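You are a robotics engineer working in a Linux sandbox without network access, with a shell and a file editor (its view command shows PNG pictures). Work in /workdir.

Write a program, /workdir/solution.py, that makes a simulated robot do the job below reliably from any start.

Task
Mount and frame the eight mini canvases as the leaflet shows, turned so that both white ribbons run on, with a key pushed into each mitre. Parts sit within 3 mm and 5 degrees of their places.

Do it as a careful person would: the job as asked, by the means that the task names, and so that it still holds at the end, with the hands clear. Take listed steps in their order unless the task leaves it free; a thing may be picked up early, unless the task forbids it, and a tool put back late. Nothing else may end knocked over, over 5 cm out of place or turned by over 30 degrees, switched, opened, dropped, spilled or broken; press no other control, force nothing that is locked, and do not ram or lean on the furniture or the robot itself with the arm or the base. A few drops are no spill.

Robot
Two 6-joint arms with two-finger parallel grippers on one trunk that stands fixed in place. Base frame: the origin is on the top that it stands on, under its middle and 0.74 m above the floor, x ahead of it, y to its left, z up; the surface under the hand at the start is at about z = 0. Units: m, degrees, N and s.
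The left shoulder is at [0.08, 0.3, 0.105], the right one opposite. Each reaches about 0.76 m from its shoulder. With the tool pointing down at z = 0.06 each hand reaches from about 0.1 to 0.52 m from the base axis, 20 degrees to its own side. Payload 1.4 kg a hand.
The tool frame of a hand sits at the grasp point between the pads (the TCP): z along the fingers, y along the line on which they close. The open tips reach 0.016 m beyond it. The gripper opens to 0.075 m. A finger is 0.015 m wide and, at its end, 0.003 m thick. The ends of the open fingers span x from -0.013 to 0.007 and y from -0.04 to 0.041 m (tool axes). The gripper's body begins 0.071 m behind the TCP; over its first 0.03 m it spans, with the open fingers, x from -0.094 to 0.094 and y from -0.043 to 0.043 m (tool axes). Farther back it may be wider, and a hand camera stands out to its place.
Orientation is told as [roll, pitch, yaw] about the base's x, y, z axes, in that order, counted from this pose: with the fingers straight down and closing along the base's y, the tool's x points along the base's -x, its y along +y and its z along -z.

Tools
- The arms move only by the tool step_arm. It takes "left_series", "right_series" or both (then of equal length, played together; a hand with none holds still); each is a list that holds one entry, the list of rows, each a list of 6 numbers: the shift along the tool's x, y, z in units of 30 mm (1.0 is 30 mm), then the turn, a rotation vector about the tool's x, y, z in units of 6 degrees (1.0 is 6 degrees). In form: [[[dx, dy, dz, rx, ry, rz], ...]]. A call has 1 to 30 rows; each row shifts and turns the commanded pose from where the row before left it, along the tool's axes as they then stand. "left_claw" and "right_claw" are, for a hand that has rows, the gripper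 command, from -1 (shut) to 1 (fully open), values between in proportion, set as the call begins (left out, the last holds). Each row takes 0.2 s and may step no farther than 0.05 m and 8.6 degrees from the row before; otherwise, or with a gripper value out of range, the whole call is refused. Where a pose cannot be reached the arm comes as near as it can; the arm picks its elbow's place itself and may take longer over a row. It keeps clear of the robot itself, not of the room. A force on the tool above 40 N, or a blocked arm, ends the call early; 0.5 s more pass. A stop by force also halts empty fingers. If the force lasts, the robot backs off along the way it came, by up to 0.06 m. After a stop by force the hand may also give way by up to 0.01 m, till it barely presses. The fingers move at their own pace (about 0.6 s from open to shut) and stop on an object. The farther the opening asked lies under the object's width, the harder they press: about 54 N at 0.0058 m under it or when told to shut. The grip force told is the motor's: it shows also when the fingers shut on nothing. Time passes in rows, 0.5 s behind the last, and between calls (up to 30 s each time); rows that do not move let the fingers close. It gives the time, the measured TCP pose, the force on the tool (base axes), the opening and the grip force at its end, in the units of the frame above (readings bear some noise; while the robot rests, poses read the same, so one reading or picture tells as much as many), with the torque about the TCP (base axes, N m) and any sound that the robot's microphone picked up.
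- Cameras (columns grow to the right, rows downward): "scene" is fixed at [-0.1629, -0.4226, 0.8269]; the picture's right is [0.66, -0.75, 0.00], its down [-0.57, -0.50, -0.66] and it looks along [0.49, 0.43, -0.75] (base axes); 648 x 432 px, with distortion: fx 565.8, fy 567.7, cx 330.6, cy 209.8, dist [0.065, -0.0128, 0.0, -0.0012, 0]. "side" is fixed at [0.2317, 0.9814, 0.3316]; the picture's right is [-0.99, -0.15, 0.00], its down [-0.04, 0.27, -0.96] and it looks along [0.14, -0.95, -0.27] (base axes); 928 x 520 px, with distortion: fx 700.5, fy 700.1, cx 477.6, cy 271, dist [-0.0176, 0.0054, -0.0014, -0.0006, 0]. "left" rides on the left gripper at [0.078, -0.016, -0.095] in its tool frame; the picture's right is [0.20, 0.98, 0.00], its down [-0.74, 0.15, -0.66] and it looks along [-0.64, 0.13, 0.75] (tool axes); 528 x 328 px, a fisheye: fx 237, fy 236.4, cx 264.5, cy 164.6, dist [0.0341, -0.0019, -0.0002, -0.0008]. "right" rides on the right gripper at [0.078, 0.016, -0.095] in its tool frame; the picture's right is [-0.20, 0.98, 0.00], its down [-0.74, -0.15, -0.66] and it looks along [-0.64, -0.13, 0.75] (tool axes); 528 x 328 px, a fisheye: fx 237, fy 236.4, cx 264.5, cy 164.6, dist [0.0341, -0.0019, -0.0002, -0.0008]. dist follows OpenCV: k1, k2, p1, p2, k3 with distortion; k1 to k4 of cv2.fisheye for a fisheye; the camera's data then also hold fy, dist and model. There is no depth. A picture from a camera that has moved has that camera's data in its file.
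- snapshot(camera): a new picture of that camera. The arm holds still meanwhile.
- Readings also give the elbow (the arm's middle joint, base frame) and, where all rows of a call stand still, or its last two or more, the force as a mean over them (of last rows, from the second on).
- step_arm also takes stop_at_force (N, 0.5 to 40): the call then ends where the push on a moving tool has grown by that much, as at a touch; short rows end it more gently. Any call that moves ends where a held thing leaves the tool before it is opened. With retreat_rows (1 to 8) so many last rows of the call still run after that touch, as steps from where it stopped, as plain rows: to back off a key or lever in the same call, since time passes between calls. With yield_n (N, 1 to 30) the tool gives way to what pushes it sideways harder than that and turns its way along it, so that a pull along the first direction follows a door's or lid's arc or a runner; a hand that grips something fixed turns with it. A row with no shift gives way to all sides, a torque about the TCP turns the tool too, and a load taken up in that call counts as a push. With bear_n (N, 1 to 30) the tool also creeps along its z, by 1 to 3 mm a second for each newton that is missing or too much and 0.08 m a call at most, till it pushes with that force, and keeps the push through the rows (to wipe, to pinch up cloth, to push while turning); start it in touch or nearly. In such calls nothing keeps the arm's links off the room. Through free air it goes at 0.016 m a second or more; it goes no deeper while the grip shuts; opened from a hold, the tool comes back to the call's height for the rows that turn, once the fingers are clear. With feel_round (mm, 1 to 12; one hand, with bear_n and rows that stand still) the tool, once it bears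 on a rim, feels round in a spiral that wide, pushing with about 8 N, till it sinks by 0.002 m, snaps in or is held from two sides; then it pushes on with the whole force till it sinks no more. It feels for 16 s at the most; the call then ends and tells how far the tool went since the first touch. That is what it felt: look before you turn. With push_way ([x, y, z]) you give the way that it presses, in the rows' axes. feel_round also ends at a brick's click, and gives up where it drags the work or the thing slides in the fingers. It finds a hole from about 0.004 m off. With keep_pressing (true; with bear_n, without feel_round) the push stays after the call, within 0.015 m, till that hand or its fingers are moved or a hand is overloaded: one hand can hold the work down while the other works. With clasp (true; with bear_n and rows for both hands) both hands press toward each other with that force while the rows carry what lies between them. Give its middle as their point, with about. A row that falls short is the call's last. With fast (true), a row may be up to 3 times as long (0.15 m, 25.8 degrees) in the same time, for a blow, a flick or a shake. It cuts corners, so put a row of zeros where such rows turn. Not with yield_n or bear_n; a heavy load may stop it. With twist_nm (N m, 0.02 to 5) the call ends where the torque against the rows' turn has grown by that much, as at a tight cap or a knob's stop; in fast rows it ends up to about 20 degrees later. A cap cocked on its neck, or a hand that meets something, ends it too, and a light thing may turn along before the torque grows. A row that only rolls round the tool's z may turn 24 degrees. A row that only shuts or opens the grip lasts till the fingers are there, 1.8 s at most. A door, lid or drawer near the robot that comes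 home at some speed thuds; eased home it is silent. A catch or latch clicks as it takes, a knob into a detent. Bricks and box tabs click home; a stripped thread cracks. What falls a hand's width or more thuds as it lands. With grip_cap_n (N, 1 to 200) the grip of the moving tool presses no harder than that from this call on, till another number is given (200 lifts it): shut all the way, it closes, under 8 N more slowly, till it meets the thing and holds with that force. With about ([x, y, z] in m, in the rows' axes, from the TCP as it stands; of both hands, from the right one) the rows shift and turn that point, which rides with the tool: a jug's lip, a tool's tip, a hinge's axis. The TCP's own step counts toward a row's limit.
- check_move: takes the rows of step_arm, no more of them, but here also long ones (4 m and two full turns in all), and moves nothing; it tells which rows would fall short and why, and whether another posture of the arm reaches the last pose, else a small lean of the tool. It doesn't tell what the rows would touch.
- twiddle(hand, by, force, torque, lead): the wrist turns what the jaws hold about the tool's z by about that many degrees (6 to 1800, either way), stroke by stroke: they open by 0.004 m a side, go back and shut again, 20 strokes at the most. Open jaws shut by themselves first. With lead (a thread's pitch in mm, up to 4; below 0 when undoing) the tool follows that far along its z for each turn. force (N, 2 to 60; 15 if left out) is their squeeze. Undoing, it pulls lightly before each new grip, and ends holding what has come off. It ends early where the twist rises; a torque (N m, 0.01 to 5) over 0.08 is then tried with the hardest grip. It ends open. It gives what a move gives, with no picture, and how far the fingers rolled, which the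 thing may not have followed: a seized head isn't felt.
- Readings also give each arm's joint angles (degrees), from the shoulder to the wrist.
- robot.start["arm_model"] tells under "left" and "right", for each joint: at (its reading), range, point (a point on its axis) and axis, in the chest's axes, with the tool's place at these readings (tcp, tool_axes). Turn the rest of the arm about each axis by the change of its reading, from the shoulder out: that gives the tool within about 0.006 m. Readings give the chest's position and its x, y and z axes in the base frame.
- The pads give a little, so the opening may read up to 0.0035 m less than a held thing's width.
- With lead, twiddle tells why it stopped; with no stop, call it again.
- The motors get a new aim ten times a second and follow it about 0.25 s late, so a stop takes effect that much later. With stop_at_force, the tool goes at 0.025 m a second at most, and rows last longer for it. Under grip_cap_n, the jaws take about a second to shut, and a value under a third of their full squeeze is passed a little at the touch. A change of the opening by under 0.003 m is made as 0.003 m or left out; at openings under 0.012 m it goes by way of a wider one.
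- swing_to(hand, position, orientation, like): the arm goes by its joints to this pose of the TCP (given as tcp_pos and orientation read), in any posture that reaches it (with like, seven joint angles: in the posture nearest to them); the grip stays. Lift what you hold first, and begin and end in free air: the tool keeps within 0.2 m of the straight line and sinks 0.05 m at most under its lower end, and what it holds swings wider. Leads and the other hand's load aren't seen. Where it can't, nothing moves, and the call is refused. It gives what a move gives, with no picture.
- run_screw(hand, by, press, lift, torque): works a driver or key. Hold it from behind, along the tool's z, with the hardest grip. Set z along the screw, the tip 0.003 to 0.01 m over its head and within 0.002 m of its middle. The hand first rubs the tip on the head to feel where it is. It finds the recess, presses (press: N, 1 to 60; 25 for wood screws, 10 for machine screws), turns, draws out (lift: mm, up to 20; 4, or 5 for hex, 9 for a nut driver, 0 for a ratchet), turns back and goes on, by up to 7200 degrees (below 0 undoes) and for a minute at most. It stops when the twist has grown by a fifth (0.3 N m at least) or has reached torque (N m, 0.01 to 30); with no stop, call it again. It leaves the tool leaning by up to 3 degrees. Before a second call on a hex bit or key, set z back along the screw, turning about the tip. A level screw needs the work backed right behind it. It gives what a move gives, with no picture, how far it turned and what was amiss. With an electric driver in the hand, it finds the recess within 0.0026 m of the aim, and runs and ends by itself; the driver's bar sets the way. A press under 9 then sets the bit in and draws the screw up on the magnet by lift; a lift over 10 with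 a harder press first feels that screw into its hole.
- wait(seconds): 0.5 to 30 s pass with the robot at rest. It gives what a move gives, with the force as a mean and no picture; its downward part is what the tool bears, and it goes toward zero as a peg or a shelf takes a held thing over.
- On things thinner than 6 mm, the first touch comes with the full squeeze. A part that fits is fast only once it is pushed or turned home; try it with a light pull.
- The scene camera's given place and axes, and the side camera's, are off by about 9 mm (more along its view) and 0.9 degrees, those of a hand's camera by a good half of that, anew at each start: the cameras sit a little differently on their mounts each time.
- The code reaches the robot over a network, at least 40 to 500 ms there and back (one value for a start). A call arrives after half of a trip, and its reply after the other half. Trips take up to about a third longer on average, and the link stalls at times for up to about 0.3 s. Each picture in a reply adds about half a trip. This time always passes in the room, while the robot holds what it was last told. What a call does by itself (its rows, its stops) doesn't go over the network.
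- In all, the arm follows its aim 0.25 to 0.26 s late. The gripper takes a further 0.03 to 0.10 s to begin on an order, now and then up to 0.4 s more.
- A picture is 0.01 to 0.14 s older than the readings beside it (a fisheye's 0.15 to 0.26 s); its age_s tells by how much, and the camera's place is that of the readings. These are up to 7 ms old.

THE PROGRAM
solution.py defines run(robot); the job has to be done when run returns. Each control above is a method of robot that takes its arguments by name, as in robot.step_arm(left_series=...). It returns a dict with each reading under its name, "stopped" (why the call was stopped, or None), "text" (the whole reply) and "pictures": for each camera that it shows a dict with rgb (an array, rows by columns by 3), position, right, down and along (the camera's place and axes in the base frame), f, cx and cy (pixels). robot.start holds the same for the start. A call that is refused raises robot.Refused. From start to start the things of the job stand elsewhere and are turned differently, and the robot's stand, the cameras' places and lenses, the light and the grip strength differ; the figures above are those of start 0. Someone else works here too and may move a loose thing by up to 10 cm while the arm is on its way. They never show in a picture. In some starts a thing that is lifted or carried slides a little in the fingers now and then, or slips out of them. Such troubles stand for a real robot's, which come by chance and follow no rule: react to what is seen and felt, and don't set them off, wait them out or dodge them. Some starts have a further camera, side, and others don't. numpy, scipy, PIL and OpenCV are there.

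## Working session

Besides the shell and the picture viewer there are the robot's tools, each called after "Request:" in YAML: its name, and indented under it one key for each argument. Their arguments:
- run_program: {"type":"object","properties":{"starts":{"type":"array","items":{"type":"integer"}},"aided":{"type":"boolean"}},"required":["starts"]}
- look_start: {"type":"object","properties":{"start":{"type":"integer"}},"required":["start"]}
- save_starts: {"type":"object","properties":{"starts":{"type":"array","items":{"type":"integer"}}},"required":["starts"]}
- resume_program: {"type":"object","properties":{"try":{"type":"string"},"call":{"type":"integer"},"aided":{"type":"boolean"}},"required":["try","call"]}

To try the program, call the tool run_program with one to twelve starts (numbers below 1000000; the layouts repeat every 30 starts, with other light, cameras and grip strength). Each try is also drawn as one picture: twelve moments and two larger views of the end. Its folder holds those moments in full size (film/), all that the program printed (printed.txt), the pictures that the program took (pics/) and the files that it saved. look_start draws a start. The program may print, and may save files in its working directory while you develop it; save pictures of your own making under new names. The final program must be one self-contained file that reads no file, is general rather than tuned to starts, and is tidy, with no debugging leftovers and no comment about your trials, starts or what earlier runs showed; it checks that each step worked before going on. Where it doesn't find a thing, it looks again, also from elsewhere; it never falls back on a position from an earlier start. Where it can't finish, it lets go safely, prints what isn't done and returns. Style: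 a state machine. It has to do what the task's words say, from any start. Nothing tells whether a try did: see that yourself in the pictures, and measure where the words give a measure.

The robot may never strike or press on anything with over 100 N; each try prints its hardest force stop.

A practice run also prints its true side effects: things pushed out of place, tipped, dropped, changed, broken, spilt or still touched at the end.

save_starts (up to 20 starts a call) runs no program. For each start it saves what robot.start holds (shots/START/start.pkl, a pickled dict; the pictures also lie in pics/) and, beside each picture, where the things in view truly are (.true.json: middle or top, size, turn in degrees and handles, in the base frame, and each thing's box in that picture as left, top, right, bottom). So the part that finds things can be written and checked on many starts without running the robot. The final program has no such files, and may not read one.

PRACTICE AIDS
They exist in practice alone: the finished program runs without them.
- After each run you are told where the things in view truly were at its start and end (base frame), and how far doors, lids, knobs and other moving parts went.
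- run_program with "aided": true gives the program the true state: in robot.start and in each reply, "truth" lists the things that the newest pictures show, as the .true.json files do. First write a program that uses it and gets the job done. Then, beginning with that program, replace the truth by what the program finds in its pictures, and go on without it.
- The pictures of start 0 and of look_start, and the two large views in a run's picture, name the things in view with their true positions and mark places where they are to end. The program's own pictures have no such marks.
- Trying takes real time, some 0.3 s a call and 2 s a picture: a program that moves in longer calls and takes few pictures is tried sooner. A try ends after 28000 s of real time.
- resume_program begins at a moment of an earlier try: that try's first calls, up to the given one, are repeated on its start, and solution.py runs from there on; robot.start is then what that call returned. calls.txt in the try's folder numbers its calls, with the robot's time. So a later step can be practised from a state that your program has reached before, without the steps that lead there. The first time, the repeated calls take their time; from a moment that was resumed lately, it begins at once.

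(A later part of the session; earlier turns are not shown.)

```bash
cd /workdir/runs/004_start0; ls . pics film; head -c 9000 printed.txt; head -20 calls.txt
```

```text
.:
calls.txt
film
film.png
log.pkl
pics
printed.txt
solution.py

film:
00_0s.png
01_7s.png
02_12s.png
03_23s.png
04_29s.png
05_34s.png
06_40s.png
07_45s.png
08_50s.png
09_62s.png
10_62s.png
11_66s.png

pics:
000_left.json
000_left.png
000_right.json
000_right.png
000_scene.json
000_scene.png
000_side.json
000_side.png
005_left.json
005_left.png
010_left.json
010_left.png
012_left.json
012_left.png
014_left.json
014_left.png
081_left.json
081_left.png
084_left.json
084_left.png
085_side.json
085_side.png
086_scene.json
086_scene.png
088_left.json
088_left.png
090_left.json
090_left.png
['Refused', 'start']
 t 1.2 real 1.4 cmd [400.2 292.4 116.5] err [ 0.1 -0.3  0. ] rot [0. 0. 0.] F [0.2, 0.5, -1.1] w 0.0749 None []
time_s: 1.2
left_tcp_pos: [0.4003, 0.2921, 0.1165]
left_orientation: [-1.0, -0.2, 0.3]
left_ft_force: [0.2, 0.5, -1.1]
left_mean force: [0.22, -0.08, -0.06]
left_moment: [-0.02, -0.01, 0.0]
left_grip_width: 0.0749
left_gripper_force: 0.1
left_joint angles: [0.7, 25.0, 0.0, 76.0, 78.8, 89.0, 1.0]
left_elbow: [0.1909, 0.298, 0.3439]
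right_tcp_pos: [0.3991, -0.2924, 0.1261]
right_orientation: [1.3, 0.2, -0.6]
right_ft_force: [0.4, 0.4, 0.5]
right_mean force: [0.0, -0.16, -0.28]
right_moment: [-0.01, 0.01, 0.06]
right_grip_width: 0.0749
right_gripper_force: 0.0
right_joint angles: [0.5, 25.2, 0.0, 73.5, 81.5, 88.7, 1.0]
right_elbow: [0.1921, -0.2992, 0.3439]
left joints allow a turn about the tool's z of: [120.0, -120.0]
chest position: [-0.0001, -0.0001, 0.1048]
chest axes: [[1.0, 0.0, 0.0], [0.0, 1.0, 0.0], [0.0, 0.0, 1.0]]
['stopped', 'text', 'time_s', 'left_tcp_pos', 'left_orientation', 'left_ft_force', 'left_mean force', 'left_moment', 'left_grip_width', 'left_gripper_force', 'left_joint angles', 'left_elbow', 'right_tcp_pos', 'right_orientation', 'right_ft_force', 'right_mean force', 'right_moment', 'right_grip_width', 'right_gripper_force', 'right_joint angles', 'right_elbow', "left joints allow a turn about the tool's z of", 'chest position', 'chest axes', 'truth', 'pictures']
 t 2.5 real 1.5 cmd [400.2 292.4 116.5] err [ 0.1 -0.3  0. ] rot [0. 0. 0.] F [0.4, -0.8, -0.2] w 0.0749 None []
 t 3.7 real 1.3 cmd [400.2 292.4 116.5] err [ 0.1 -0.3  0. ] rot [0. 0. 0.] F [0.1, 0.4, -0.7] w 0.0749 None []
up t 4.7 real 1.1 cmd [400.2 292.4 176.5] err [  3.3  -0.8 -20.7] rot [ 0.  -2.2 -0.1] F [-2.1, 0.3, -0.4] w 0.0749 None []
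snap  t None real 1.6 ['left']
taken
['stopped', 'text', 'taken', 'truth', 'pictures']
time_s: 6.5
left_tcp_pos: [0.4023, 0.2916, 0.1563]
left_orientation: [-1.0, -2.1, 0.2]
left_ft_force: [-1.9, -0.7, -1.9]
left_mean force: [-1.8, 0.24, -0.98]
left_moment: [0.0, -0.05, -0.01]
left_grip_width: 0.0749
left_gripper_force: 0.0
left_joint angles: [0.8, 24.8, 0.0, 66.8, 86.3, 89.0, 1.0]
left_elbow: [0.1909, 0.2982, 0.345]
right_tcp_pos: [0.399, -0.2924, 0.1261]
right_orientation: [1.3, 0.2, -0.6]
right_ft_force: [0.3, -0.1, -0.2]
right_mean force: [-0.08, 0.14, -0.09]
right_moment: [0.01, 0.0, 0.02]
right_grip_width: 0.0749
right_gripper_force: 0.1
right_joint angles: [0.5, 25.2, 0.0, 73.5, 81.5, 88.7, 1.0]
right_elbow: [0.1921, -0.2992, 0.3439]
chest position: [-0.0001, -0.0001, 0.1048]
chest axes: [[1.0, 0.0, 0.0], [0.0, 1.0, 0.0], [0.0, 0.0, 1.0]]
left hand would fall short: row 1, 2 (row 1: joint 4 at its end (1 is at the shoulder); short by 0.029 m and 0.0 degrees; no clear posture reaches the last pose from here)
{'stopped': None, 'text': 'left hand would fall short: row 1, 2 (row 1: joint 4 at its end (1 is at the shoulder); short by 0.029 m and 0.0 degrees; no clear posture reaches the last pose from here)', 'left hand would fall short': 'row 1, 2 (row 1: joint 4 at its end (1 is at the shoulder); short by 0.029 m and 0.0 degrees; no clear posture reaches the last pose from here)', 'truth': [{'name': 'long frame bar', 'centre': [0.466, 0.063, 0.01], 'size': [0.32, 0.026, 0.02], 'yaw': -87.0, 'tilt': 0, 'foot_top_z': [0.0, 0.02]}, {'name': 'long frame bar', 'centre': [0.517, 0.075, 0.01], 'size': [0.32, 0.026, 0.02], 'yaw': 90.0, 'tilt': 0, 'foot_top_z': [0.0, 0.02]}, {'name': 'short frame bar', 'centre': [0.299, 0.274, 0.01], 'size': [0.19, 0.026, 0.02], 'yaw': 179.0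, 'tilt': 0, 'foot_top_z': [0.0, 0.02]}, {'name': 'short frame bar', 'centre': [0.347, -0.147, 0.01], 'size': [0.19, 0.026, 0.02], 'yaw': 11.0, 'tilt': 0, 'foot_top_z': [0.0, 0.02]}, {'name': 'bow-tie key', 'centre': [0.135, 0.239, 0.009], 'size': [0.024, 0.013, 0.018], 'yaw': 74.0, 'tilt': 0, 'foot_top_z': [0.0, 0.018]}, {'name': 'bow-tie key', 'centre': [0.315, -0.219, 0.009], 'size': [0.024, 0.013, 0.018], 'yaw': 162.0, 'tilt': 0, 'foot_top_z': [0.0, 0.018]}, {'name': 'bow-tie key', 'centre': [0.341, 0.359, 0.009], 'size': [0.024, 0.013, 0.018], 'yaw': -68.0, 'tilt': 0, 'foot_top_z': [0.0, 0.018]}, {'name': 'bow-tie key', 'centre': [0.389, -0.239, 0.009], 'size': [0.024, 0.013, 0.018], 'yaw': -100.0, 'tilt': 0, 'foot_top_z': [0.0, 0.018]}, {'name': 'purple mini canvas', 'centre': [0.103, -0.103, 0.008], 'size': [0.05, 0.05, 0.016], 'yaw': -1.0, 'tilt': 0, 'foot_top_z': [0.0, 0.016]}, {'name': 'blue mini canvas', 'centre': [0.509, 0.438, 0.008], 'size': [0.05, 0.05, 0.016], 'yaw': 137.0, 'tilt': 0, 'foot_top_z': [0.0, 0.016]}, {'name': 'teal mini canvas', 'centre': [0.501, -0.318, 0.008], 'size': [0.05, 0.05, 0.016], 'yaw': 8.0, 'tilt': 0, 'foot_top_z': [0.0, 0.016]}, {'name': 'green mini canvas', 'centre': [0.106, 0.154, 0.008], 'size': [0.05, 0.05, 0.016], 'yaw': -177.0, 'tilt': 0, 'foot_top_z': [0.0, 0.016]}, {'name': 'pink mini canvas', 'centre': [0.418, 0.377, 0.008], 'size': [0.05, 0.05, 0.016], 'yaw': 86.0, 'tilt': 0, 'foot_top_z': [0.0, 0.016]}, {'name': 'red mini canvas', 'centre': [0.14, -0.215, 0.008], 'size': [0.05, 0.05, 0.016], 'yaw': -164.0, 'tilt': 0, 'foot_top_z': [0.0, 0.016]}, {'name': 'orange mini canvas', 'centre': [0.262, 0.376, 0.008], 'size': [0.05, 0.05, 0.016], 'yaw': 166.0, 'tilt': 0, 'foot_top_z': [0.0, 0.016]}, {'name': 'yellow mini canvas',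 'centre': [0.153, 0.035, 0.008], 'size': [0.05, 0.05, 0.016], 'yaw': 5.0, 'tilt': 0, 'foot_top_z': [0.0, 0.016]}], 'pictures': {}}
over t 8.7 real 1.9 cmd [360. 100. 160.] err [ -3.2   0.3 -20.4] rot [-0.8  0.2 -1.3] F [-4.9, 2.3, -2.0] w 0.0749 None []
snap  t None real 1.4 ['left']
low t 9.9 real 1.3 cmd [360. 100. 100.] err [ -5.2   0.9 -15.1] rot [ 0.3  1.5 -0.5] F [1.8, -0.7, 0.7] w 0.0749 None []
snap  t None real 1.5 ['left']
low t 10.9 real 1.2 cmd [360. 100.  70.] err [ -4.1   0.  -11.8] rot [-0.1  0.8 -0.5] F [1.0, 0.4, 2.2] w 0.0749 None []
snap  t None real 1.4 ['left']
dx t 11.9 real 0.9 cmd [361. 100.  70.] err [ -0.9  -2.1 -12.6] rot [-0.7 -0.2 -0.4] F [0.6, 0.0, 1.8] w 0.0749 None []
dx t 12.7 real 1.4 cmd [362. 100.  70.] err [ -1.9  -2.  -12.7] rot [-0.7 -0.1 -0.4] F [-0.5, 0.3, 1.1] w 0.0749 None []
dx t 13.5 real 0.8 cmd [363. 100.  70.] err [ -2.7  -1.6 -12.9] rot [-0.7 -0.1 -0.4] F [-1.5, 1.5, 0.2] w 0.0749 None []
dx t 14.4 real 0.9 cmd [364. 100.  70.] err [ -3.6  -1.5 -13.1] rot [-0.7 -0.1 -0.4] F [-1.8, 0.9, 1.3] w 0.0749 None []
dx t 15.2 real 0.9 cmd [365. 100.  70.] err [ -4.6  -1.3 -14.3] rot [-0.6  0.  -0.3] F [-2.6, 1.3, -0.5] w 0.0749 None []
dx t 16.0 real 0.8 cmd [366. 100.  70.] err [ -5.6  -1.  -15.1] rot [-0.5  0.2 -0.3] F [-2.6, 1.5, -1.3] w 0.0749 None []
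dx t 16.9 real 0.7 cmd [367. 100.  70.] err [ -6.9  -0.8 -17. ] rot [-0.3  0.4 -0.3] F [-3.9, 2.3, -0.2] w 0.0749 None []
dx t 17.7 real 0.7 cmd [368. 100.  70.] err [ -7.8  -0.8 -17. ] rot [-0.3  0.4 -0.3] F [-3.9, 2.1, -1.3] w 0.0749 None []
dx t 18.5 real 1.4 cmd [367. 100.  70.] err [ -6.7  -0.9 -17. ] rot [-0.3  0.4 -0.3] F [-3.9, 2.6, -0.6] w 0.0749 None []
dx t 19.4 real 0.7 cmd [366. 100.  70.] err [ -5.6  -1.  -16.9] rot [-0.3  0.4 -0.3] F [-2.7, 1.4, -0.1] w 0.0749 None []
dx t 20.2 real 0.7 cmd [365. 100.  70.] err [ -4.6  -1.3 -16.8] rot [-0.4  0.4 -0.3] F [-0.6, 0.3, 0.1] w 0.0749 None []
dx t 21.0 real 0.8 cmd [364. 100.  70.] err [ -3.5  -1.2 -16.9] rot [-0.4  0.4 -0.3] F [-1.2, 0.4, -0.2] w 0.0749 None []
dx t 21.8 real 0.8 cmd [363. 100.  70.] err [ -2.9  -1.2 -17. ] rot [-0.4  0.4 -0.4] F [-0.5, -0.2, 0.7] w 0.0749 None []
dx t 22.7 real 0.8 cmd [362. 100.  70.] err [ -1.9  -1.2 -16.9] rot [-0.4  0.4 -0.4] F [0.1, -0.5, 1.0] w 0.0749 None []
dx t 23.5 real 0.9 cmd [361. 100.  70.] err [ -1.   -1.8 -17.7] rot [-0.4  0.4 -0.4] F [1.8, -0.7, 1.6] w 0.0749 None []
dx t 24.3 real 1.3 cmd [360. 100.  70.] err [ -1.3  -1.1 -18.8] rot [-0.2  0.6 -0.4] F [1.3, -1.5, 2.0] w 0.0749 None []
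dy t 25.2 real 0.8 cmd [360. 101.  70.] err [ -1.2  -1.8 -18.8] rot [-0.2  0.6 -0.4] F [2.1, -1.6, 1.6] w 0.0749 None []
dy t 26.0 real 0.8 cmd [360. 102.  70.] err [ -1.   -2.7 -18.8] rot [-0.2  0.6 -0.3] F [1.9, -1.1, 0.9] w 0.0749 None []
dy t 26.8 real 0.9 cmd [360. 103.  70.] err [ -2.2  -2.5 -19.9] rot [-0.1  0.8 -0.3] F [2.0, -1.7, 1.8] w 0.0749 None []
dy t 27.6 real 0.9 cmd [360. 104.  70.] err [ -2.1  -3.3 -20. ] rot [-0.1  0.8 -0.3] F [2.4, -1.1, 0.8] w 0.0749 None []
dy t 28.6 real 0.8 cmd [360. 105.  70.] err [ -2.5  -3.6 -20.8] rot [ 0.   0.9 -0.3] F [3.1, -1.6, 1.1] w 0.0749 None []
dy t 29.5 real 1.3 cmd [360. 106.  70.] err [ -2.9  -4.1 -21.6] rot [ 0.1  1.  -0.3] F [3.0, -2.3, 1.3] w 0.0749 None []
dy t 30.3 real 0.7 cmd [360. 107.  70.] err [ -3.4  -4.6 -22.1] rot [ 0.1  1.2 -0.2] F [3.0, -2.8, 1.4] w 0.0749 None []
dy t 31.1 real 0.8 cmd [360. 108.  70.] err [ -4.3  -4.6 -23.5] rot [ 0.2  1.3 -0.2] F [2.9, -3.0, -0.3] w 0.0749 None []
dy t 31.9 real 0.9 cmd [360. 107.  70.] err [ -4.3  -3.6 -23.6] rot [ 0.2  1.3 -0.1] F [2.2, -1.0, 0.0] w 0.07491 1.2 s step_arm
2 2.5 s step_arm
3 3.7 s step_arm
4 4.7 s step_arm
5 4.8 s snapshot
6 6.5 s wait
7 6.6 s check_move
8 8.7 s step_arm
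9 8.8 s snapshot
10 9.9 s step_arm
11 10.0 s snapshot
12 10.9 s step_arm
13 11.0 s snapshot
14 11.9 s step_arm
15 12.7 s step_arm
16 13.5 s step_arm
17 14.4 s step_arm
18 15.2 s step_arm
19 16.0 s step_arm
20 16.9 s step_arm
```

```bash
cd /workdir/runs/004_start0; python3 - <<'E'
import pickle,numpy as np
np.set_printoptions(suppress=True,linewidth=200)
L=pickle.load(open('log.pkl','rb'))
for e in L:
    if e['kind']=='move':
        r=e['r']
        print(e['tag'],r['time_s'],np.round(e['cp']*1000,1),np.round(np.array(r['left_tcp_pos'])*1000,1),r['left_orientation'],np.delete(r['left_joint angles'],2),r['left_ft_force'])
E
```

```text
 1.2 [400.2 292.4 116.5] [400.3 292.1 116.5] [-1.0, -0.2, 0.3] [ 0.7 25.  76.  78.8 89.   1. ] [0.2, 0.5, -1.1]
 2.5 [400.2 292.4 116.5] [400.3 292.1 116.5] [-1.0, -0.2, 0.3] [ 0.7 25.  76.  78.8 89.   1. ] [0.4, -0.8, -0.2]
 3.7 [400.2 292.4 116.5] [400.3 292.1 116.5] [-1.0, -0.2, 0.3] [ 0.7 25.  76.  78.8 89.   1. ] [0.1, 0.4, -0.7]
up 4.7 [400.2 292.4 176.5] [403.5 291.6 155.8] [-1.0, -2.4, 0.2] [ 0.8 24.8 66.8 86.  89.   1. ] [-2.1, 0.3, -0.4]
over 8.7 [360. 100. 160.] [356.8 100.3 139.6] [-0.8, 0.2, -1.3] [30.2 28.5 65.5 85.7 89.2 28.9] [-4.9, 2.3, -2.0]
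low 9.9 [360. 100. 100.] [354.8 100.9  84.9] [0.3, 1.5, -0.5] [30.3 28.8 77.7 74.9 89.5 29.7] [1.8, -0.7, 0.7]
low 10.9 [360. 100.  70.] [355.9 100.   58.2] [-0.1, 0.8, -0.5] [30.3 29.  83.5 68.2 89.5 29.8] [1.0, 0.4, 2.2]
dx 11.9 [361. 100.  70.] [360.1  97.9  57.4] [-0.7, -0.2, -0.4] [30.2 29.  83.5 67.  89.5 29.8] [0.6, 0.0, 1.8]
dx 12.7 [362. 100.  70.] [360.1  98.   57.3] [-0.7, -0.1, -0.4] [30.2 29.  83.6 67.  89.5 29.8] [-0.5, 0.3, 1.1]
dx 13.5 [363. 100.  70.] [360.3  98.4  57.1] [-0.7, -0.1, -0.4] [30.2 29.  83.6 67.  89.5 29.8] [-1.5, 1.5, 0.2]
dx 14.4 [364. 100.  70.] [360.4  98.5  56.9] [-0.7, -0.1, -0.4] [30.1 29.  83.6 67.  89.5 29.8] [-1.8, 0.9, 1.3]
dx 15.2 [365. 100.  70.] [360.4  98.7  55.7] [-0.6, 0.0, -0.3] [30.1 29.2 83.6 67.  89.5 29.8] [-2.6, 1.3, -0.5]
dx 16.0 [366. 100.  70.] [360.4  99.   54.9] [-0.5, 0.2, -0.3] [30.1 29.4 83.6 67.  89.5 29.8] [-2.6, 1.5, -1.3]
dx 16.9 [367. 100.  70.] [360.1  99.2  53. ] [-0.3, 0.4, -0.3] [30.1 29.6 83.6 67.  89.5 29.8] [-3.9, 2.3, -0.2]
dx 17.7 [368. 100.  70.] [360.2  99.2  53. ] [-0.3, 0.4, -0.3] [30.1 29.7 83.6 67.  89.5 29.8] [-3.9, 2.1, -1.3]
dx 18.5 [367. 100.  70.] [360.3  99.1  53. ] [-0.3, 0.4, -0.3] [30.1 29.7 83.5 67.  89.5 29.8] [-3.9, 2.6, -0.6]
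dx 19.4 [366. 100.  70.] [360.4  99.   53.1] [-0.3, 0.4, -0.3] [30.1 29.7 83.5 67.  89.5 29.8] [-2.7, 1.4, -0.1]
dx 20.2 [365. 100.  70.] [360.4  98.7  53.2] [-0.4, 0.4, -0.3] [30.1 29.7 83.5 67.  89.5 29.8] [-0.6, 0.3, 0.1]
dx 21.0 [364. 100.  70.] [360.5  98.8  53.1] [-0.4, 0.4, -0.3] [30.1 29.7 83.5 67.  89.5 29.8] [-1.2, 0.4, -0.2]
dx 21.8 [363. 100.  70.] [360.1  98.8  53. ] [-0.4, 0.4, -0.4] [30.2 29.7 83.5 67.  89.5 29.8] [-0.5, -0.2, 0.7]
dx 22.7 [362. 100.  70.] [360.1  98.8  53.1] [-0.4, 0.4, -0.4] [30.2 29.7 83.5 67.  89.5 29.8] [0.1, -0.5, 1.0]
dx 23.5 [361. 100.  70.] [360.   98.2  52.3] [-0.4, 0.4, -0.4] [30.2 29.7 83.6 66.8 89.5 29.8] [1.8, -0.7, 1.6]
dx 24.3 [360. 100.  70.] [358.7  98.9  51.2] [-0.2, 0.6, -0.4] [30.2 29.7 84.  66.7 89.5 29.8] [1.3, -1.5, 2.0]
dy 25.2 [360. 101.  70.] [358.8  99.2  51.2] [-0.2, 0.6, -0.4] [30.2 29.7 84.  66.7 89.5 29.8] [2.1, -1.6, 1.6]
dy 26.0 [360. 102.  70.] [359.   99.3  51.2] [-0.2, 0.6, -0.3] [30.2 29.7 84.  66.7 89.5 29.8] [1.9, -1.1, 0.9]
dy 26.8 [360. 103.  70.] [357.8 100.5  50.1] [-0.1, 0.8, -0.3] [30.1 29.6 84.4 66.7 89.5 29.8] [2.0, -1.7, 1.8]
dy 27.6 [360. 104.  70.] [357.9 100.7  50. ] [-0.1, 0.8, -0.3] [30.1 29.6 84.4 66.6 89.5 29.8] [2.4, -1.1, 0.8]
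dy 28.6 [360. 105.  70.] [357.5 101.4  49.2] [0.0, 0.9, -0.3] [30.  29.6 84.6 66.6 89.5 29.8] [3.1, -1.6, 1.1]
dy 29.5 [360. 106.  70.] [357.1 101.9  48.4] [0.1, 1.0, -0.3] [30.  29.6 84.8 66.5 89.5 29.7] [3.0, -2.3, 1.3]
dy 30.3 [360. 107.  70.] [356.6 102.4  47.9] [0.1, 1.2, -0.2] [30.  29.6 85.  66.5 89.5 29.7] [3.0, -2.8, 1.4]
dy 31.1 [360. 108.  70.] [355.7 103.4  46.5] [0.2, 1.3, -0.2] [29.9 29.6 85.3 66.3 89.5 29.7] [2.9, -3.0, -0.3]
dy 31.9 [360. 107.  70.] [355.7 103.4  46.4] [0.2, 1.3, -0.1] [29.9 29.6 85.3 66.3 89.6 29.7] [2.2, -1.0, 0.0]
dy 32.8 [360. 106.  70.] [355.7 103.3  46.3] [0.2, 1.3, -0.1] [29.9 29.6 85.4 66.3 89.5 29.7] [2.4, -0.3, 1.1]
dy 33.6 [360. 105.  70.] [355.6 103.3  46.3] [0.2, 1.3, -0.1] [29.9 29.6 85.4 66.3 89.6 29.8] [-0.4, -0.4, 0.6]
dy 34.4 [360. 104.  70.] [355.4 103.1  46.3] [0.2, 1.3, -0.2] [29.9 29.6 85.4 66.3 89.5 29.8] [0.6, 0.1, -0.4]
dy 35.3 [360. 103.  70.] [355.4 103.   46.3] [0.2, 1.3, -0.2] [29.9 29.6 85.4 66.3 89.6 29.8] [0.9, -0.9, 0.0]
dy 36.3 [360. 102.  70.] [355.2 102.5  46.1] [0.2, 1.3, -0.2] [30.  29.6 85.4 66.3 89.6 29.8] [-1.0, 1.0, -0.3]
dy 37.2 [360. 101.  70.] [355.1 102.3  46.1] [0.2, 1.3, -0.3] [30.1 29.6 85.4 66.3 89.6 29.8] [-1.8, 1.0, -0.8]
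dy 38.0 [360. 100.  70.] [355.  101.9  46.4] [0.2, 1.3, -0.3] [30.2 29.6 85.3 66.3 89.6 29.8] [-0.3, 1.3, -0.1]
dz 38.8 [360. 100.  71.] [355.  102.1  46.5] [0.2, 1.3, -0.3] [30.1 29.6 85.3 66.3 89.6 29.8] [-1.4, 1.6, -0.5]
dz 39.6 [360. 100.  72.] [354.8 101.8  46.6] [0.2, 1.3, -0.4] [30.2 29.6 85.3 66.3 89.6 29.8] [-0.9, 1.3, -0.9]
dz 40.5 [360. 100.  73.] [354.9 102.1  46.7] [0.3, 1.3, -0.3] [30.2 29.6 85.3 66.4 89.6 29.8] [-1.4, 1.3, -1.1]
dz 41.3 [360. 100.  74.] [354.9 102.1  46.8] [0.2, 1.3, -0.3] [30.2 29.6 85.3 66.4 89.6 29.8] [-2.2, 1.3, -1.0]
dz 42.1 [360. 100.  75.] [354.7 101.5  47.1] [0.3, 1.3, -0.4] [30.2 29.6 85.3 66.4 89.6 29.8] [-2.4, 1.9, -1.5]
dz 43.0 [360. 100.  76.] [354.6 101.5  47.3] [0.3, 1.3, -0.4] [30.2 29.6 85.2 66.5 89.6 29.8] [-2.6, 2.2, -1.4]
dz 43.8 [360. 100.  77.] [355.1 101.4  47.7] [0.2, 1.2, -0.4] [30.2 29.6 85.1 66.5 89.6 29.8] [-2.4, 1.3, -1.7]
dz 44.7 [360. 100.  78.] [355.2 101.4  47.8] [0.2, 1.2, -0.4] [30.2 29.6 85.1 66.5 89.6 29.8] [-2.8, 1.0, -1.9]
dz 45.5 [360. 100.  79.] [355.9 100.8  48.8] [0.1, 1.0, -0.4] [30.2 29.6 84.8 66.6 89.6 29.8] [-2.6, 1.3, -2.0]
dz 46.3 [360. 100.  80.] [356.6 100.4  49.1] [0.0, 0.9, -0.4] [30.2 29.5 84.7 66.6 89.6 29.8] [-1.6, 1.3, -1.4]
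dz 47.2 [360. 100.  81.] [357.  100.   50.1] [0.0, 0.8, -0.4] [30.2 29.5 84.5 66.6 89.6 29.8] [-2.8, 1.3, -2.6]
dz 48.0 [360. 100.  82.] [358.3  99.5  51.1] [-0.2, 0.6, -0.4] [30.2 29.5 84.3 66.6 89.6 29.8] [-2.0, 1.1, -1.8]
dz 48.9 [360. 100.  81.] [358.4  99.4  51.3] [-0.2, 0.5, -0.4] [30.2 29.5 84.2 66.6 89.6 29.8] [-1.8, 2.3, -2.1]
dz 49.9 [360. 100.  80.] [358.7  99.5  51.4] [-0.2, 0.5, -0.4] [30.2 29.5 84.2 66.6 89.6 29.8] [-1.4, 0.8, -1.2]
dz 50.7 [360. 100.  79.] [358.7  99.2  51.4] [-0.2, 0.5, -0.4] [30.2 29.5 84.2 66.6 89.6 29.9] [-0.2, 0.2, -0.8]
dz 51.5 [360. 100.  78.] [358.8  99.2  51.2] [-0.2, 0.5, -0.4] [30.2 29.5 84.2 66.6 89.6 29.8] [-0.6, 0.6, -1.1]
dz 52.4 [360. 100.  77.] [358.8  98.9  51.2] [-0.2, 0.4, -0.4] [30.2 29.5 84.2 66.5 89.6 29.9] [-0.8, 0.5, -1.0]
dz 53.2 [360. 100.  76.] [358.9  98.8  51.2] [-0.2, 0.4, -0.4] [30.3 29.5 84.2 66.5 89.6 29.9] [-0.5, 0.6, -1.0]
dz 54.0 [360. 100.  75.] [358.9  98.7  51.2] [-0.3, 0.4, -0.4] [30.3 29.5 84.2 66.5 89.6 29.9] [0.1, 1.1, 0.3]
dz 54.9 [360. 100.  74.] [359.2  98.9  51.1] [-0.3, 0.3, -0.4] [30.2 29.6 84.2 66.4 89.6 29.9] [-1.2, 0.2, -0.3]
dz 55.7 [360. 100.  73.] [359.2  98.6  51.1] [-0.3, 0.3, -0.4] [30.3 29.6 84.2 66.4 89.6 29.9] [0.2, 0.0, 0.5]
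dz 56.5 [360. 100.  72.] [359.4  98.4  51.1] [-0.3, 0.3, -0.4] [30.3 29.6 84.2 66.3 89.6 29.9] [1.3, 0.5, -0.2]
dz 57.4 [360. 100.  71.] [359.6  98.6  50.9] [-0.3, 0.2, -0.3] [30.2 29.6 84.2 66.3 89.6 29.9] [0.2, -0.5, 0.6]
dz 58.2 [360. 100.  70.] [359.6  98.3  50.9] [-0.3, 0.2, -0.4] [30.3 29.6 84.2 66.3 89.6 29.9] [1.9, -0.8, 1.0]
 59.8 [360. 100.  70.] [359.8  98.9  50.7] [-0.3, 0.3, -0.3] [30.2 29.6 84.2 66.3 89.6 29.9] [2.2, 0.0, 1.1]
 61.8 [360. 100.  70.] [359.6  98.7  50.6] [-0.3, 0.3, -0.3] [30.2 29.6 84.2 66.3 89.6 29.9] [0.5, -1.5, 1.1]
leaf 63.8 [420. 100. 160.] [411.7 100.9 121.6] [0.5, -16.8, 0.5] [30.1 24.6 74.7 66.4 98.9 29.5] [-0.6, 0.0, -1.8]
leaf 65.4 [450.   0. 160.] [453.4  -4.9 146. ] [-2.8, -26.8, -8.2] [ 39.1  40.5  45.8  69.  100.9  27.8] [-4.6, 3.0, -3.1]
```

```bash
cd /workdir/runs/004_start0/pics; python3 - <<'E'
import cv2,numpy as np
ims=[cv2.resize(cv2.imread(f'{n}_left.png'),None,fx=1.8,fy=1.8,interpolation=cv2.INTER_CUBIC) for n in ['010','012','081','084','088','090']]
cv2.imwrite('/workdir/v/a.png',np.vstack([np.hstack(ims[i:i+2]) for i in (0,2,4)]))
E
```

```text
(no output)
```

View /workdir/v/a.png

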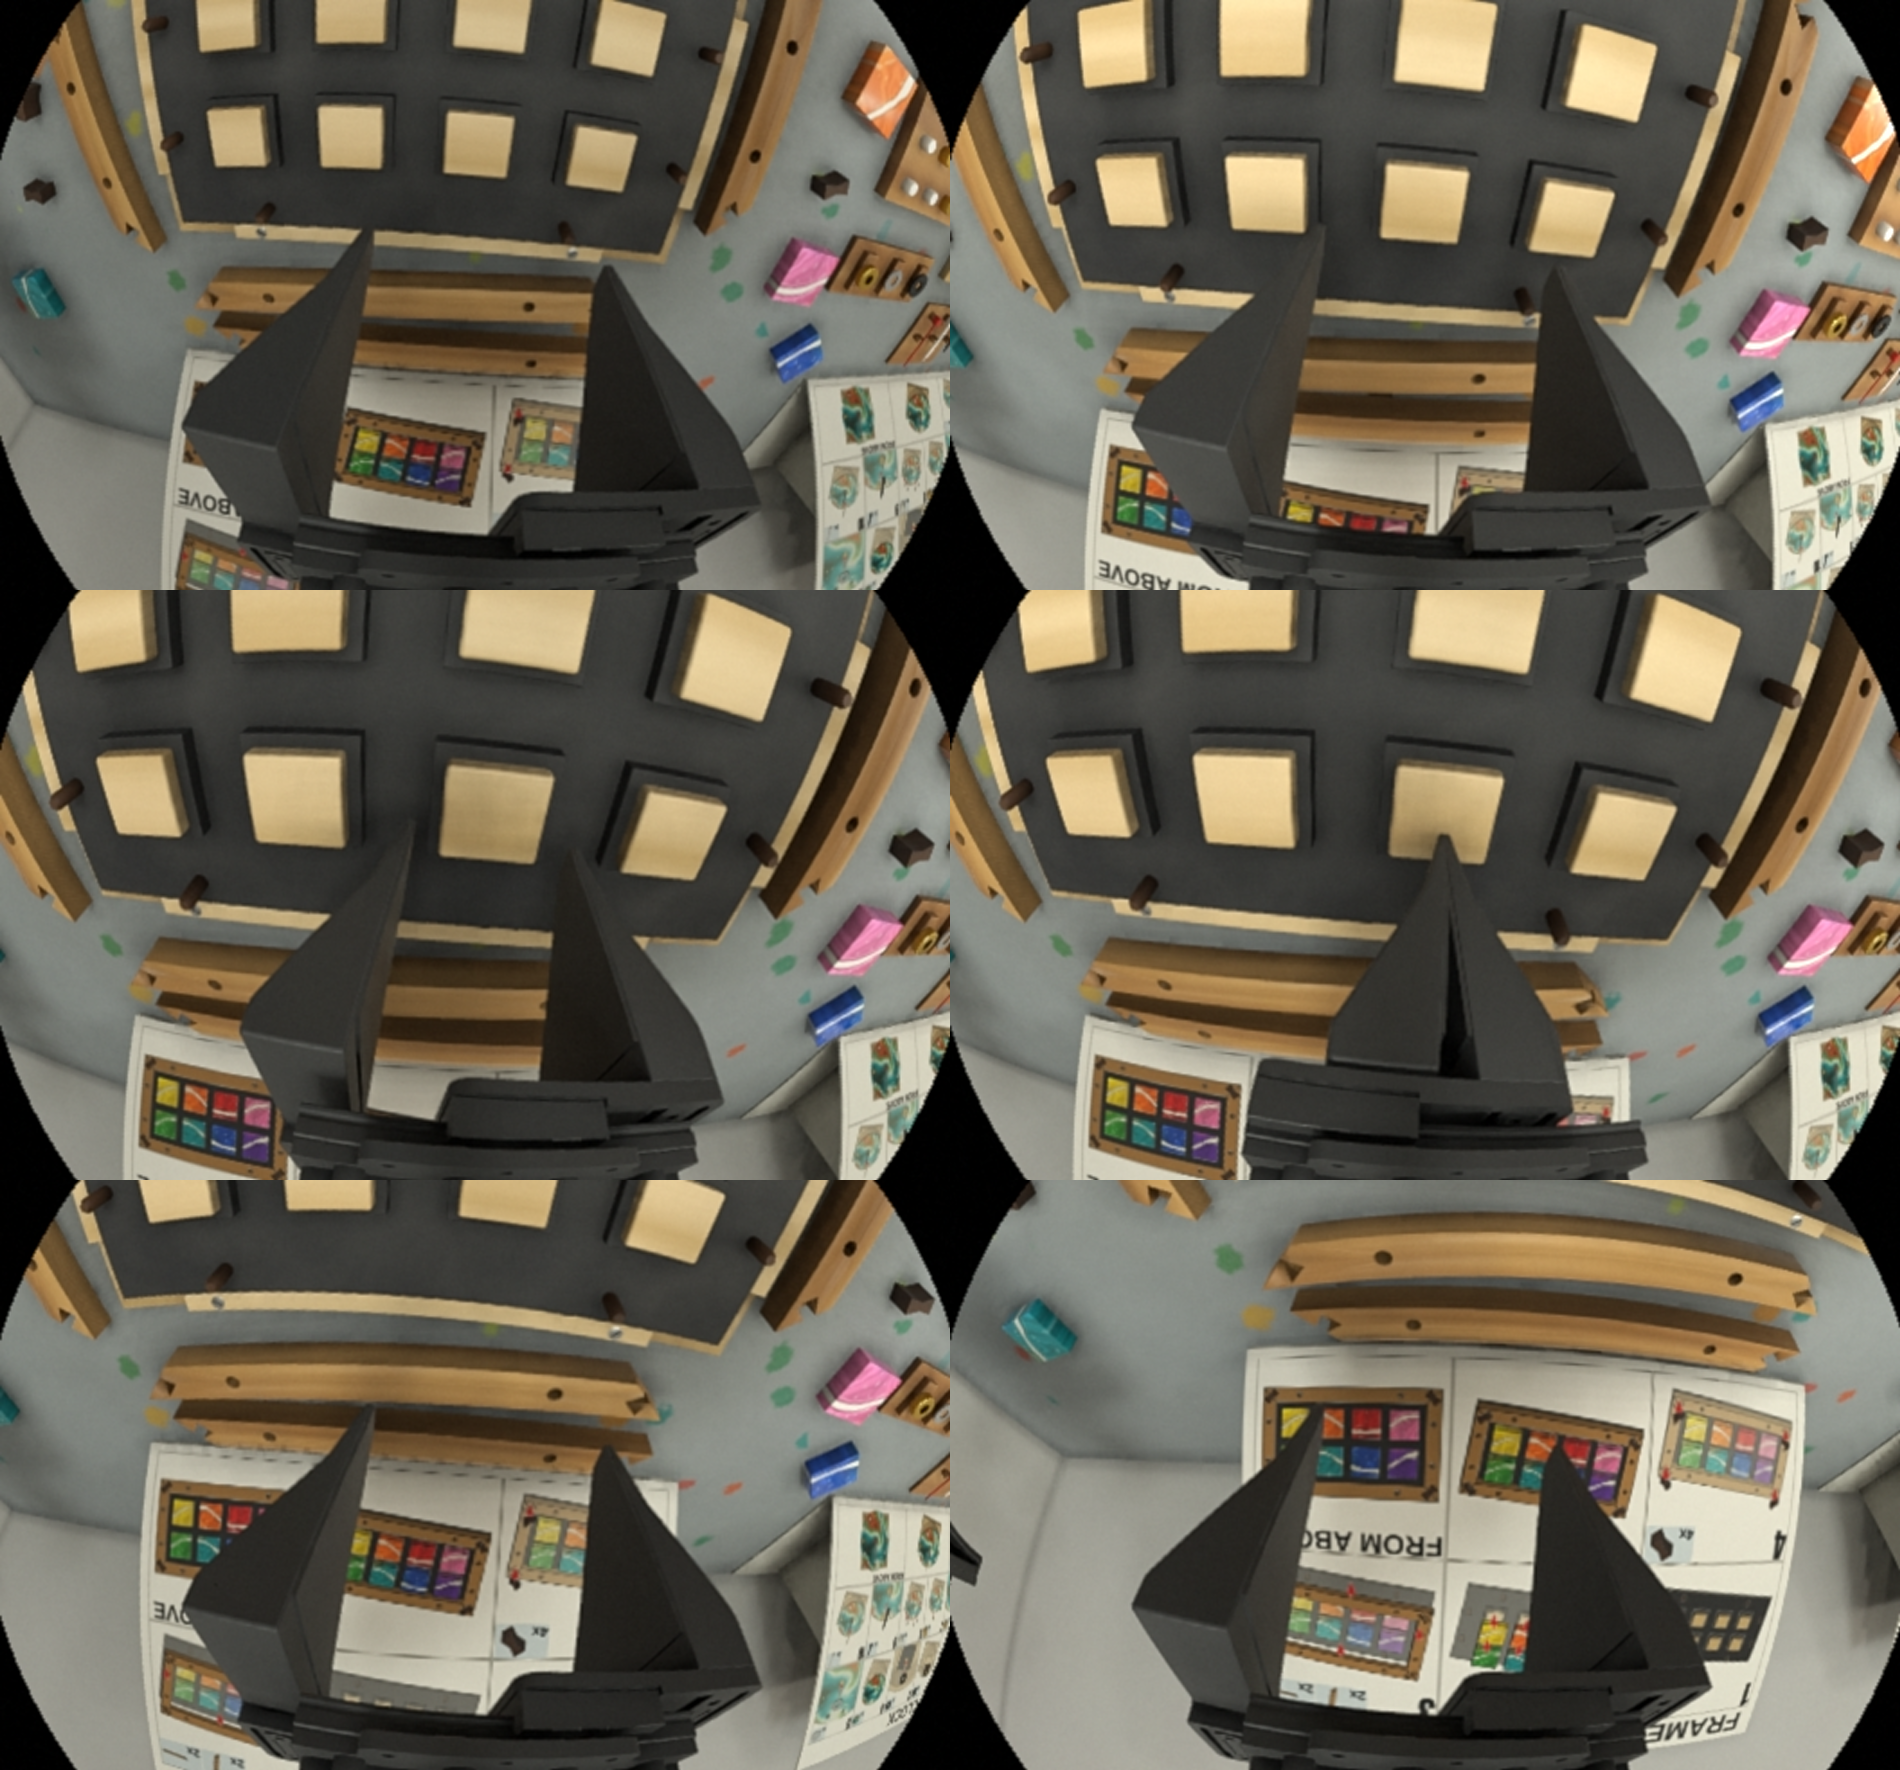

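```bash
cd /workdir
cat > dev/kin0.py <<'E'
import numpy as np
from scipy.spatial.transform import Rotation as Rot
R0=np.diag([-1.,1.,-1.])
def ori2R(o): return Rot.from_euler('xyz',o,degrees=True).as_matrix()@R0
def R2ori(R): return Rot.from_matrix(R@R0).as_euler('xyz',degrees=True)
def Rx(a): c,s=np.cos(a),np.sin(a); return np.array([[1,0,0],[0,c,-s],[0,s,c]])
def Ry(a): c,s=np.cos(a),np.sin(a); return np.array([[c,0,s],[0,1,0],[-s,0,c]])
def Rz(a): c,s=np.cos(a),np.sin(a); return np.array([[c,-s,0],[s,c,0],[0,0,1]])
G=np.array([0.06,0.3,0.02,0.105,0.264,0.245,0.06,0.0738,0.044,0.0,0.1666])
def fk(q,sg,G=G):
    """q rad (6), sg=+1 left, -1 right"""
    R=Rz(-sg*q[0]); p=np.array([G[0],sg*G[1],G[3]])+R@[G[2],0,0]
    R=R@Ry(q[1]); p=p+R@[0,0,G[4]]
    R=R@Ry(q[2]); p=p+R@[-G[6],0,G[5]]
    R=R@Ry(q[3]); p=p+R@[0,0,G[7]]
    R=R@Rx(-sg*(q[4]-np.pi/2))@Rz(-sg*q[5])
    return p+R@G[8:11],R
E
cat > dev/t1.py <<'E'
import sys; sys.path.insert(0,'dev')
from kin0 import *
import pickle
from scipy.optimize import least_squares
np.set_printoptions(suppress=True,linewidth=200,precision=5)
D=[]
for s in range(30):
    d=pickle.load(open(f'shots/{s}/start.pkl','rb'))
    for side,sg in(('left',1),('right',-1)):
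        m=d['arm_model'][side]
        D.append((np.radians(np.delete(m['at'],2)),sg,np.array(m['tcp'])+[0,0,0.105],np.array(m['tool_axes']).T))
for e in pickle.load(open('runs/004_start0/log.pkl','rb')):
    if e['kind']=='move':
        r=e['r']; D.append((np.radians(np.delete(r['left_joint angles'],2)),1,np.array(r['left_tcp_pos']),ori2R(r['left_orientation'])))
for q,sg,p,R in D[:16]+D[-3:]:
    a,b=fk(q,sg); print(sg,(a-p)*1000,np.degrees(Rot.from_matrix(b@R.T).as_rotvec()))
def res(x):
    g=G.copy(); g[7:]=x
    return np.concatenate([fk(q,sg,g)[0]-p for q,sg,p,R in D[:60]])
o=least_squares(res,G[7:]); print(o.x,np.std(o.fun)*1000)
E
python3 dev/t1.py
```

```text
1 [-0.03917  0.03368 -0.09025] [-0.00432 -0.00105  0.00464]
-1 [ 0.06033  0.00655 -0.13942] [ 0.003   -0.00045 -0.00133]
1 [-0.05534  0.023   -0.06896] [ 0.0024  -0.00431  0.00387]
-1 [ 0.01838 -0.01219 -0.14646] [ 0.00112 -0.00128 -0.00088]
1 [-0.0307  -0.06439 -0.16015] [-0.0006   0.00331 -0.00838]
-1 [-0.03268 -0.04005 -0.20404] [ 0.00413  0.00506 -0.00186]
1 [ 0.01651 -0.03887 -0.11399] [ 0.00238 -0.00168 -0.0016 ]
-1 [-0.03959 -0.00622 -0.06977] [ 0.00316 -0.00708  0.00515]
1 [ 0.07793  0.02492 -0.12641] [ 0.00552 -0.00373 -0.00358]
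-1 [-0.04729  0.0518  -0.15683] [0.00396 0.00806 0.00066]
1 [-0.02638  0.00347 -0.18345] [-0.00099 -0.00293 -0.00583]
-1 [-0.03257 -0.01049 -0.12596] [-0.00318  0.00375  0.00165]
1 [ 0.00627  0.0021  -0.12911] [-0.0034   0.00188 -0.00103]
-1 [ 0.05986 -0.03708 -0.12546] [-0.00339 -0.005   -0.00583]
1 [ 0.04707 -0.05018 -0.151  ] [ 0.00061 -0.00417 -0.00831]
-1 [ 0.04962  0.01229 -0.08016] [-0.00516  0.00296  0.00924]
1 [ 0.10768  0.14298 -0.20023] [ 0.00302 -0.01393 -0.00041]
1 [-0.00851  0.28154 -0.65809] [ 0.02842  0.01413 -0.0509 ]
1 [-0.13241 -0.07125 -0.0316 ] [ 0.05049  0.06516 -0.03157]
[0.07398 0.044   0.00001 0.16628] 0.036142732000822485
```

```bash
cd /workdir; sed -i 's/0.0738,0.044,0.0,0.1666/0.074,0.044,0.0,0.1663/' dev/kin0.py; cat >> dev/kin0.py <<'E'
QMIN=np.radians([-148,-88,2,-88,2,-118.]); QMAX=np.radians([173,118,175,88,178,118.])
def ik(p,R,sg):
    W=p-R@G[8:11]
    dx,dy=W[0]-G[0],W[1]-sg*G[1]
    yaw=np.arctan2(dy,dx); r=np.hypot(dx,dy)-G[2]; h=W[2]-G[3]
    M=Rz(-yaw)@R
    z=M[:,2]
    b=-np.arcsin(np.clip(z[1],-1,1)); a=np.arctan2(z[0],z[2])%(2*np.pi)
    N=(Ry(a)@Rx(b)).T@M; c=np.arctan2(N[1,0],N[0,0])
    r-=G[7]*np.sin(a); h-=G[7]*np.cos(a)
    l2=np.hypot(G[5],G[6]); off=np.arctan2(G[6],G[5])
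    ce=(r*r+h*h-G[4]**2-l2**2)/(2*G[4]*l2)
    if abs(ce)>1: return None
    e=np.arccos(ce); q2=np.arctan2(r,h)-np.arctan2(l2*np.sin(e),G[4]+l2*np.cos(e)); q3=e+off
    return np.array([-sg*yaw,q2,q3,a-q2-q3,np.pi/2-sg*b,-sg*c])
class Cam:
    def __init__(s,d,R=None,p=None):
        s.d=d; s.rgb=d.get('rgb')
        if R is None:
            R=np.array([d['right'],d['down'],d['along']]).T; U,_,Vt=np.linalg.svd(R); R=U@Vt
        s.R=R; s.p=np.array(d['position'],float) if p is None else p
        s.f=np.array([d['f'],d['fy']]); s.c=np.array([d['cx'],d['cy']]); s.k=np.array(d['dist'],float); s.fish=d['model']=='fisheye'
    def pc(s,X):
        x,y,z=X[...,0],X[...,1],X[...,2]; k=s.k
        if s.fish:
            r=np.hypot(x,y)+1e-12; t=np.arctan2(r,z); t2=t*t
            m=t*(1+t2*(k[0]+t2*(k[1]+t2*(k[2]+t2*k[3]))))/r
            return np.stack([x*m,y*m],-1)*s.f+s.c
        z=np.maximum(z,1e-6); x=np.clip(x/z,-2,2); y=np.clip(y/z,-2,2); r2=x*x+y*y; m=1+r2*(k[0]+r2*(k[1]+r2*k[4]))
        return np.stack([x*m+2*k[2]*x*y+k[3]*(r2+2*x*x),y*m+k[2]*(r2+2*y*y)+2*k[3]*x*y],-1)*s.f+s.c
    def proj(s,P): return s.pc((np.asarray(P)-s.p)@s.R)
    def rayc(s,uv):
        n=(np.asarray(uv,float)-s.c)/s.f; k=s.k
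        if s.fish:
            rd=np.linalg.norm(n,axis=-1)+1e-12; t=rd.copy()
            for _ in range(8):
                t2=t*t; t=rd/(1+t2*(k[0]+t2*(k[1]+t2*(k[2]+t2*k[3]))))
            return np.concatenate([n*(np.sin(t)/rd)[...,None],np.cos(t)[...,None]],-1)
        X=np.concatenate([n,np.ones_like(n[...,:1])],-1)
        for _ in range(8): X[...,:2]-=(s.pc(X)-s.c)/s.f-n
        return X/np.linalg.norm(X,axis=-1,keepdims=True)
    def ray(s,uv): return s.rayc(uv)@s.R.T
    def hit(s,uv,z):
        d=s.ray(uv); return s.p+d*((z-s.p[2])/d[...,2])[...,None]
    def top(s,x0,x1,y0,y1,z,res,interp=1):
        import cv2
        xs=np.arange(x1,x0,-res); ys=np.arange(y1,y0,-res)
        P=np.stack([*np.meshgrid(xs,ys,indexing='ij'),np.full((len(xs),len(ys)),z)],-1)
        uv=s.proj(P).astype(np.float32)
        return cv2.remap(s.rgb,uv[...,0],uv[...,1],interp)
E
cat > dev/t2.py <<'E'
import sys; sys.path.insert(0,'dev')
from kin0 import *
import pickle,cv2,json
q=np.radians([20,30,70,50,100,40.]); print(np.degrees(ik(*fk(q,1),1)),np.degrees(ik(*fk(q,-1),-1)))
res=0.002
T=np.zeros((110,180),np.float32); M=np.zeros_like(T)
def rect(cx,cy,w,h,v): T[int(round(55+(cx-w/2)/res)):int(round(55+(cx+w/2)/res)),int(round(90+(cy-h/2)/res)):int(round(90+(cy+h/2)/res))]=v
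rect(0,0,0.17,0.29,-0.17)
for i in(-1,1):
    for j in(-3,-1,1,3): rect(i*.032,j*.032,.03,.03,1)
out={};ims=[]
for s in range(30):
    d=pickle.load(open(f'shots/{s}/start.pkl','rb'))
    best=[]
    for n in('scene','side'):
        c=Cam(d['pictures'][n]); t=c.top(0,0.7,-0.7,0.6,0.028,res).astype(np.float32)
        g=(t[...,0]-t[...,2])*(t[...,1]>t[...,2])*(t[...,1]>0.7*t[...,0])
        r=cv2.matchTemplate(np.clip(g,0,50).astype(np.float32),T,cv2.TM_CCORR); i,j=np.unravel_index(r.argmax(),r.shape)
        best.append((r.max(),0.7-(i+54.5)*res,0.6-(j+89.5)*res,n))
    print(s,[(int(b[0]),round(b[1],3),round(b[2],3)) for b in best])
    b=max(best); out[s]=b[1:3]
    c=Cam(d['pictures']['scene']); b=best[0] if best[0][0]>0.6*b[0] else b
    ims.append(c.top(b[1]-.4,b[1]+.5,b[2]-.5,b[2]+.75,0,0.002)[:450,:625])
pickle.dump(out,open('dev/boards.pkl','wb'))
cv2.imwrite('v/a.png',cv2.resize(np.median(np.array(ims),0).astype(np.uint8)[...,::-1],None,fx=2.5,fy=2.5))
cv2.imwrite('v/b.png',np.vstack([np.hstack([ims[i] for i in r]) for r in((0,1,3),(8,15,23),(25,29,13))])[...,::-1])
E
python3 dev/t2.py
```

```text
[ 20.  30.  70.  50. 100.  40.] [ 20.  30.  70.  50. 100.  40.]
0 [(73765, np.float64(0.329), np.float64(0.073)), (63290, np.float64(0.323), np.float64(0.057))]
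1 [(78587, np.float64(0.305), np.float64(-0.107)), (55818, np.float64(0.315), np.float64(-0.117))]
2 [(39208, np.float64(0.295), np.float64(0.371)), (37946, np.float64(0.251), np.float64(0.377))]
3 [(59555, np.float64(0.343), np.float64(0.159)), (75011, np.float64(0.327), np.float64(0.177))]
4 [(28112, np.float64(0.315), np.float64(-0.083)), (38432, np.float64(0.331), np.float64(-0.073))]
5 [(73451, np.float64(0.327), np.float64(-0.325)), (47281, np.float64(0.309), np.float64(-0.323))]
6 [(63892, np.float64(0.323), np.float64(-0.125)), (39502, np.float64(0.467), np.float64(0.077))]
7 [(79457, np.float64(0.361), np.float64(-0.327)), (65055, np.float64(0.315), np.float64(-0.313))]
8 [(73067, np.float64(0.303), np.float64(-0.109)), (57604, np.float64(0.313), np.float64(-0.121))]
9 [(52951, np.float64(0.311), np.float64(-0.065)), (55271, np.float64(0.315), np.float64(-0.009))]
10 [(74592, np.float64(0.327), np.float64(-0.037)), (38991, np.float64(0.303), np.float64(-0.061))]
11 [(72224, np.float64(0.295), np.float64(-0.337)), (55247, np.float64(0.325), np.float64(-0.303))]
12 [(68687, np.float64(0.327), np.float64(0.043)), (35004, np.float64(0.319), np.float64(0.009))]
13 [(70441, np.float64(0.301), np.float64(-0.111)), (27226, np.float64(0.473), np.float64(-0.101))]
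14 [(45808, np.float64(0.323), np.float64(-0.101)), (51413, np.float64(0.313), np.float64(-0.019))]
15 [(78065, np.float64(0.323), np.float64(-0.015)), (57229, np.float64(0.317), np.float64(-0.025))]
16 [(45314, np.float64(0.313), np.float64(-0.037)), (57724, np.float64(0.309), np.float64(0.085))]
17 [(75129, np.float64(0.299), np.float64(-0.201)), (32596, np.float64(0.239), np.float64(-0.217))]
18 [(73268, np.float64(0.315), np.float64(-0.211)), (47797, np.float64(0.311), np.float64(-0.097))]
19 [(37687, np.float64(0.289), np.float64(0.407)), (45211, np.float64(0.459), np.float64(0.081))]
20 [(43629, np.float64(0.331), np.float64(0.301)), (55489, np.float64(0.315), np.float64(0.157))]
21 [(41002, np.float64(0.289), np.float64(0.085)), (80439, np.float64(0.347), np.float64(0.075))]
22 [(30879, np.float64(0.225), np.float64(-0.109)), (56517, np.float64(0.321), np.float64(-0.147))]
23 [(64044, np.float64(0.253), np.float64(0.115)), (30123, np.float64(0.437), np.float64(0.163))]
24 [(56264, np.float64(0.315), np.float64(0.181)), (52004, np.float64(0.311), np.float64(0.189))]
25 [(77792, np.float64(0.337), np.float64(0.171)), (45986, np.float64(0.349), np.float64(0.153))]
26 [(70902, np.float64(0.313), np.float64(-0.111)), (33156, np.float64(0.345), np.float64(-0.143))]
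27 [(38321, np.float64(0.323), np.float64(-0.077)), (77288, np.float64(0.313), np.float64(0.021))]
28 [(37648, np.float64(0.557), np.float64(-0.009)), (75289, np.float64(0.335), np.float64(-0.015))]
29 [(44900, np.float64(0.321), np.float64(-0.317)), (41088, np.float64(0.341), np.float64(-0.335))]
```

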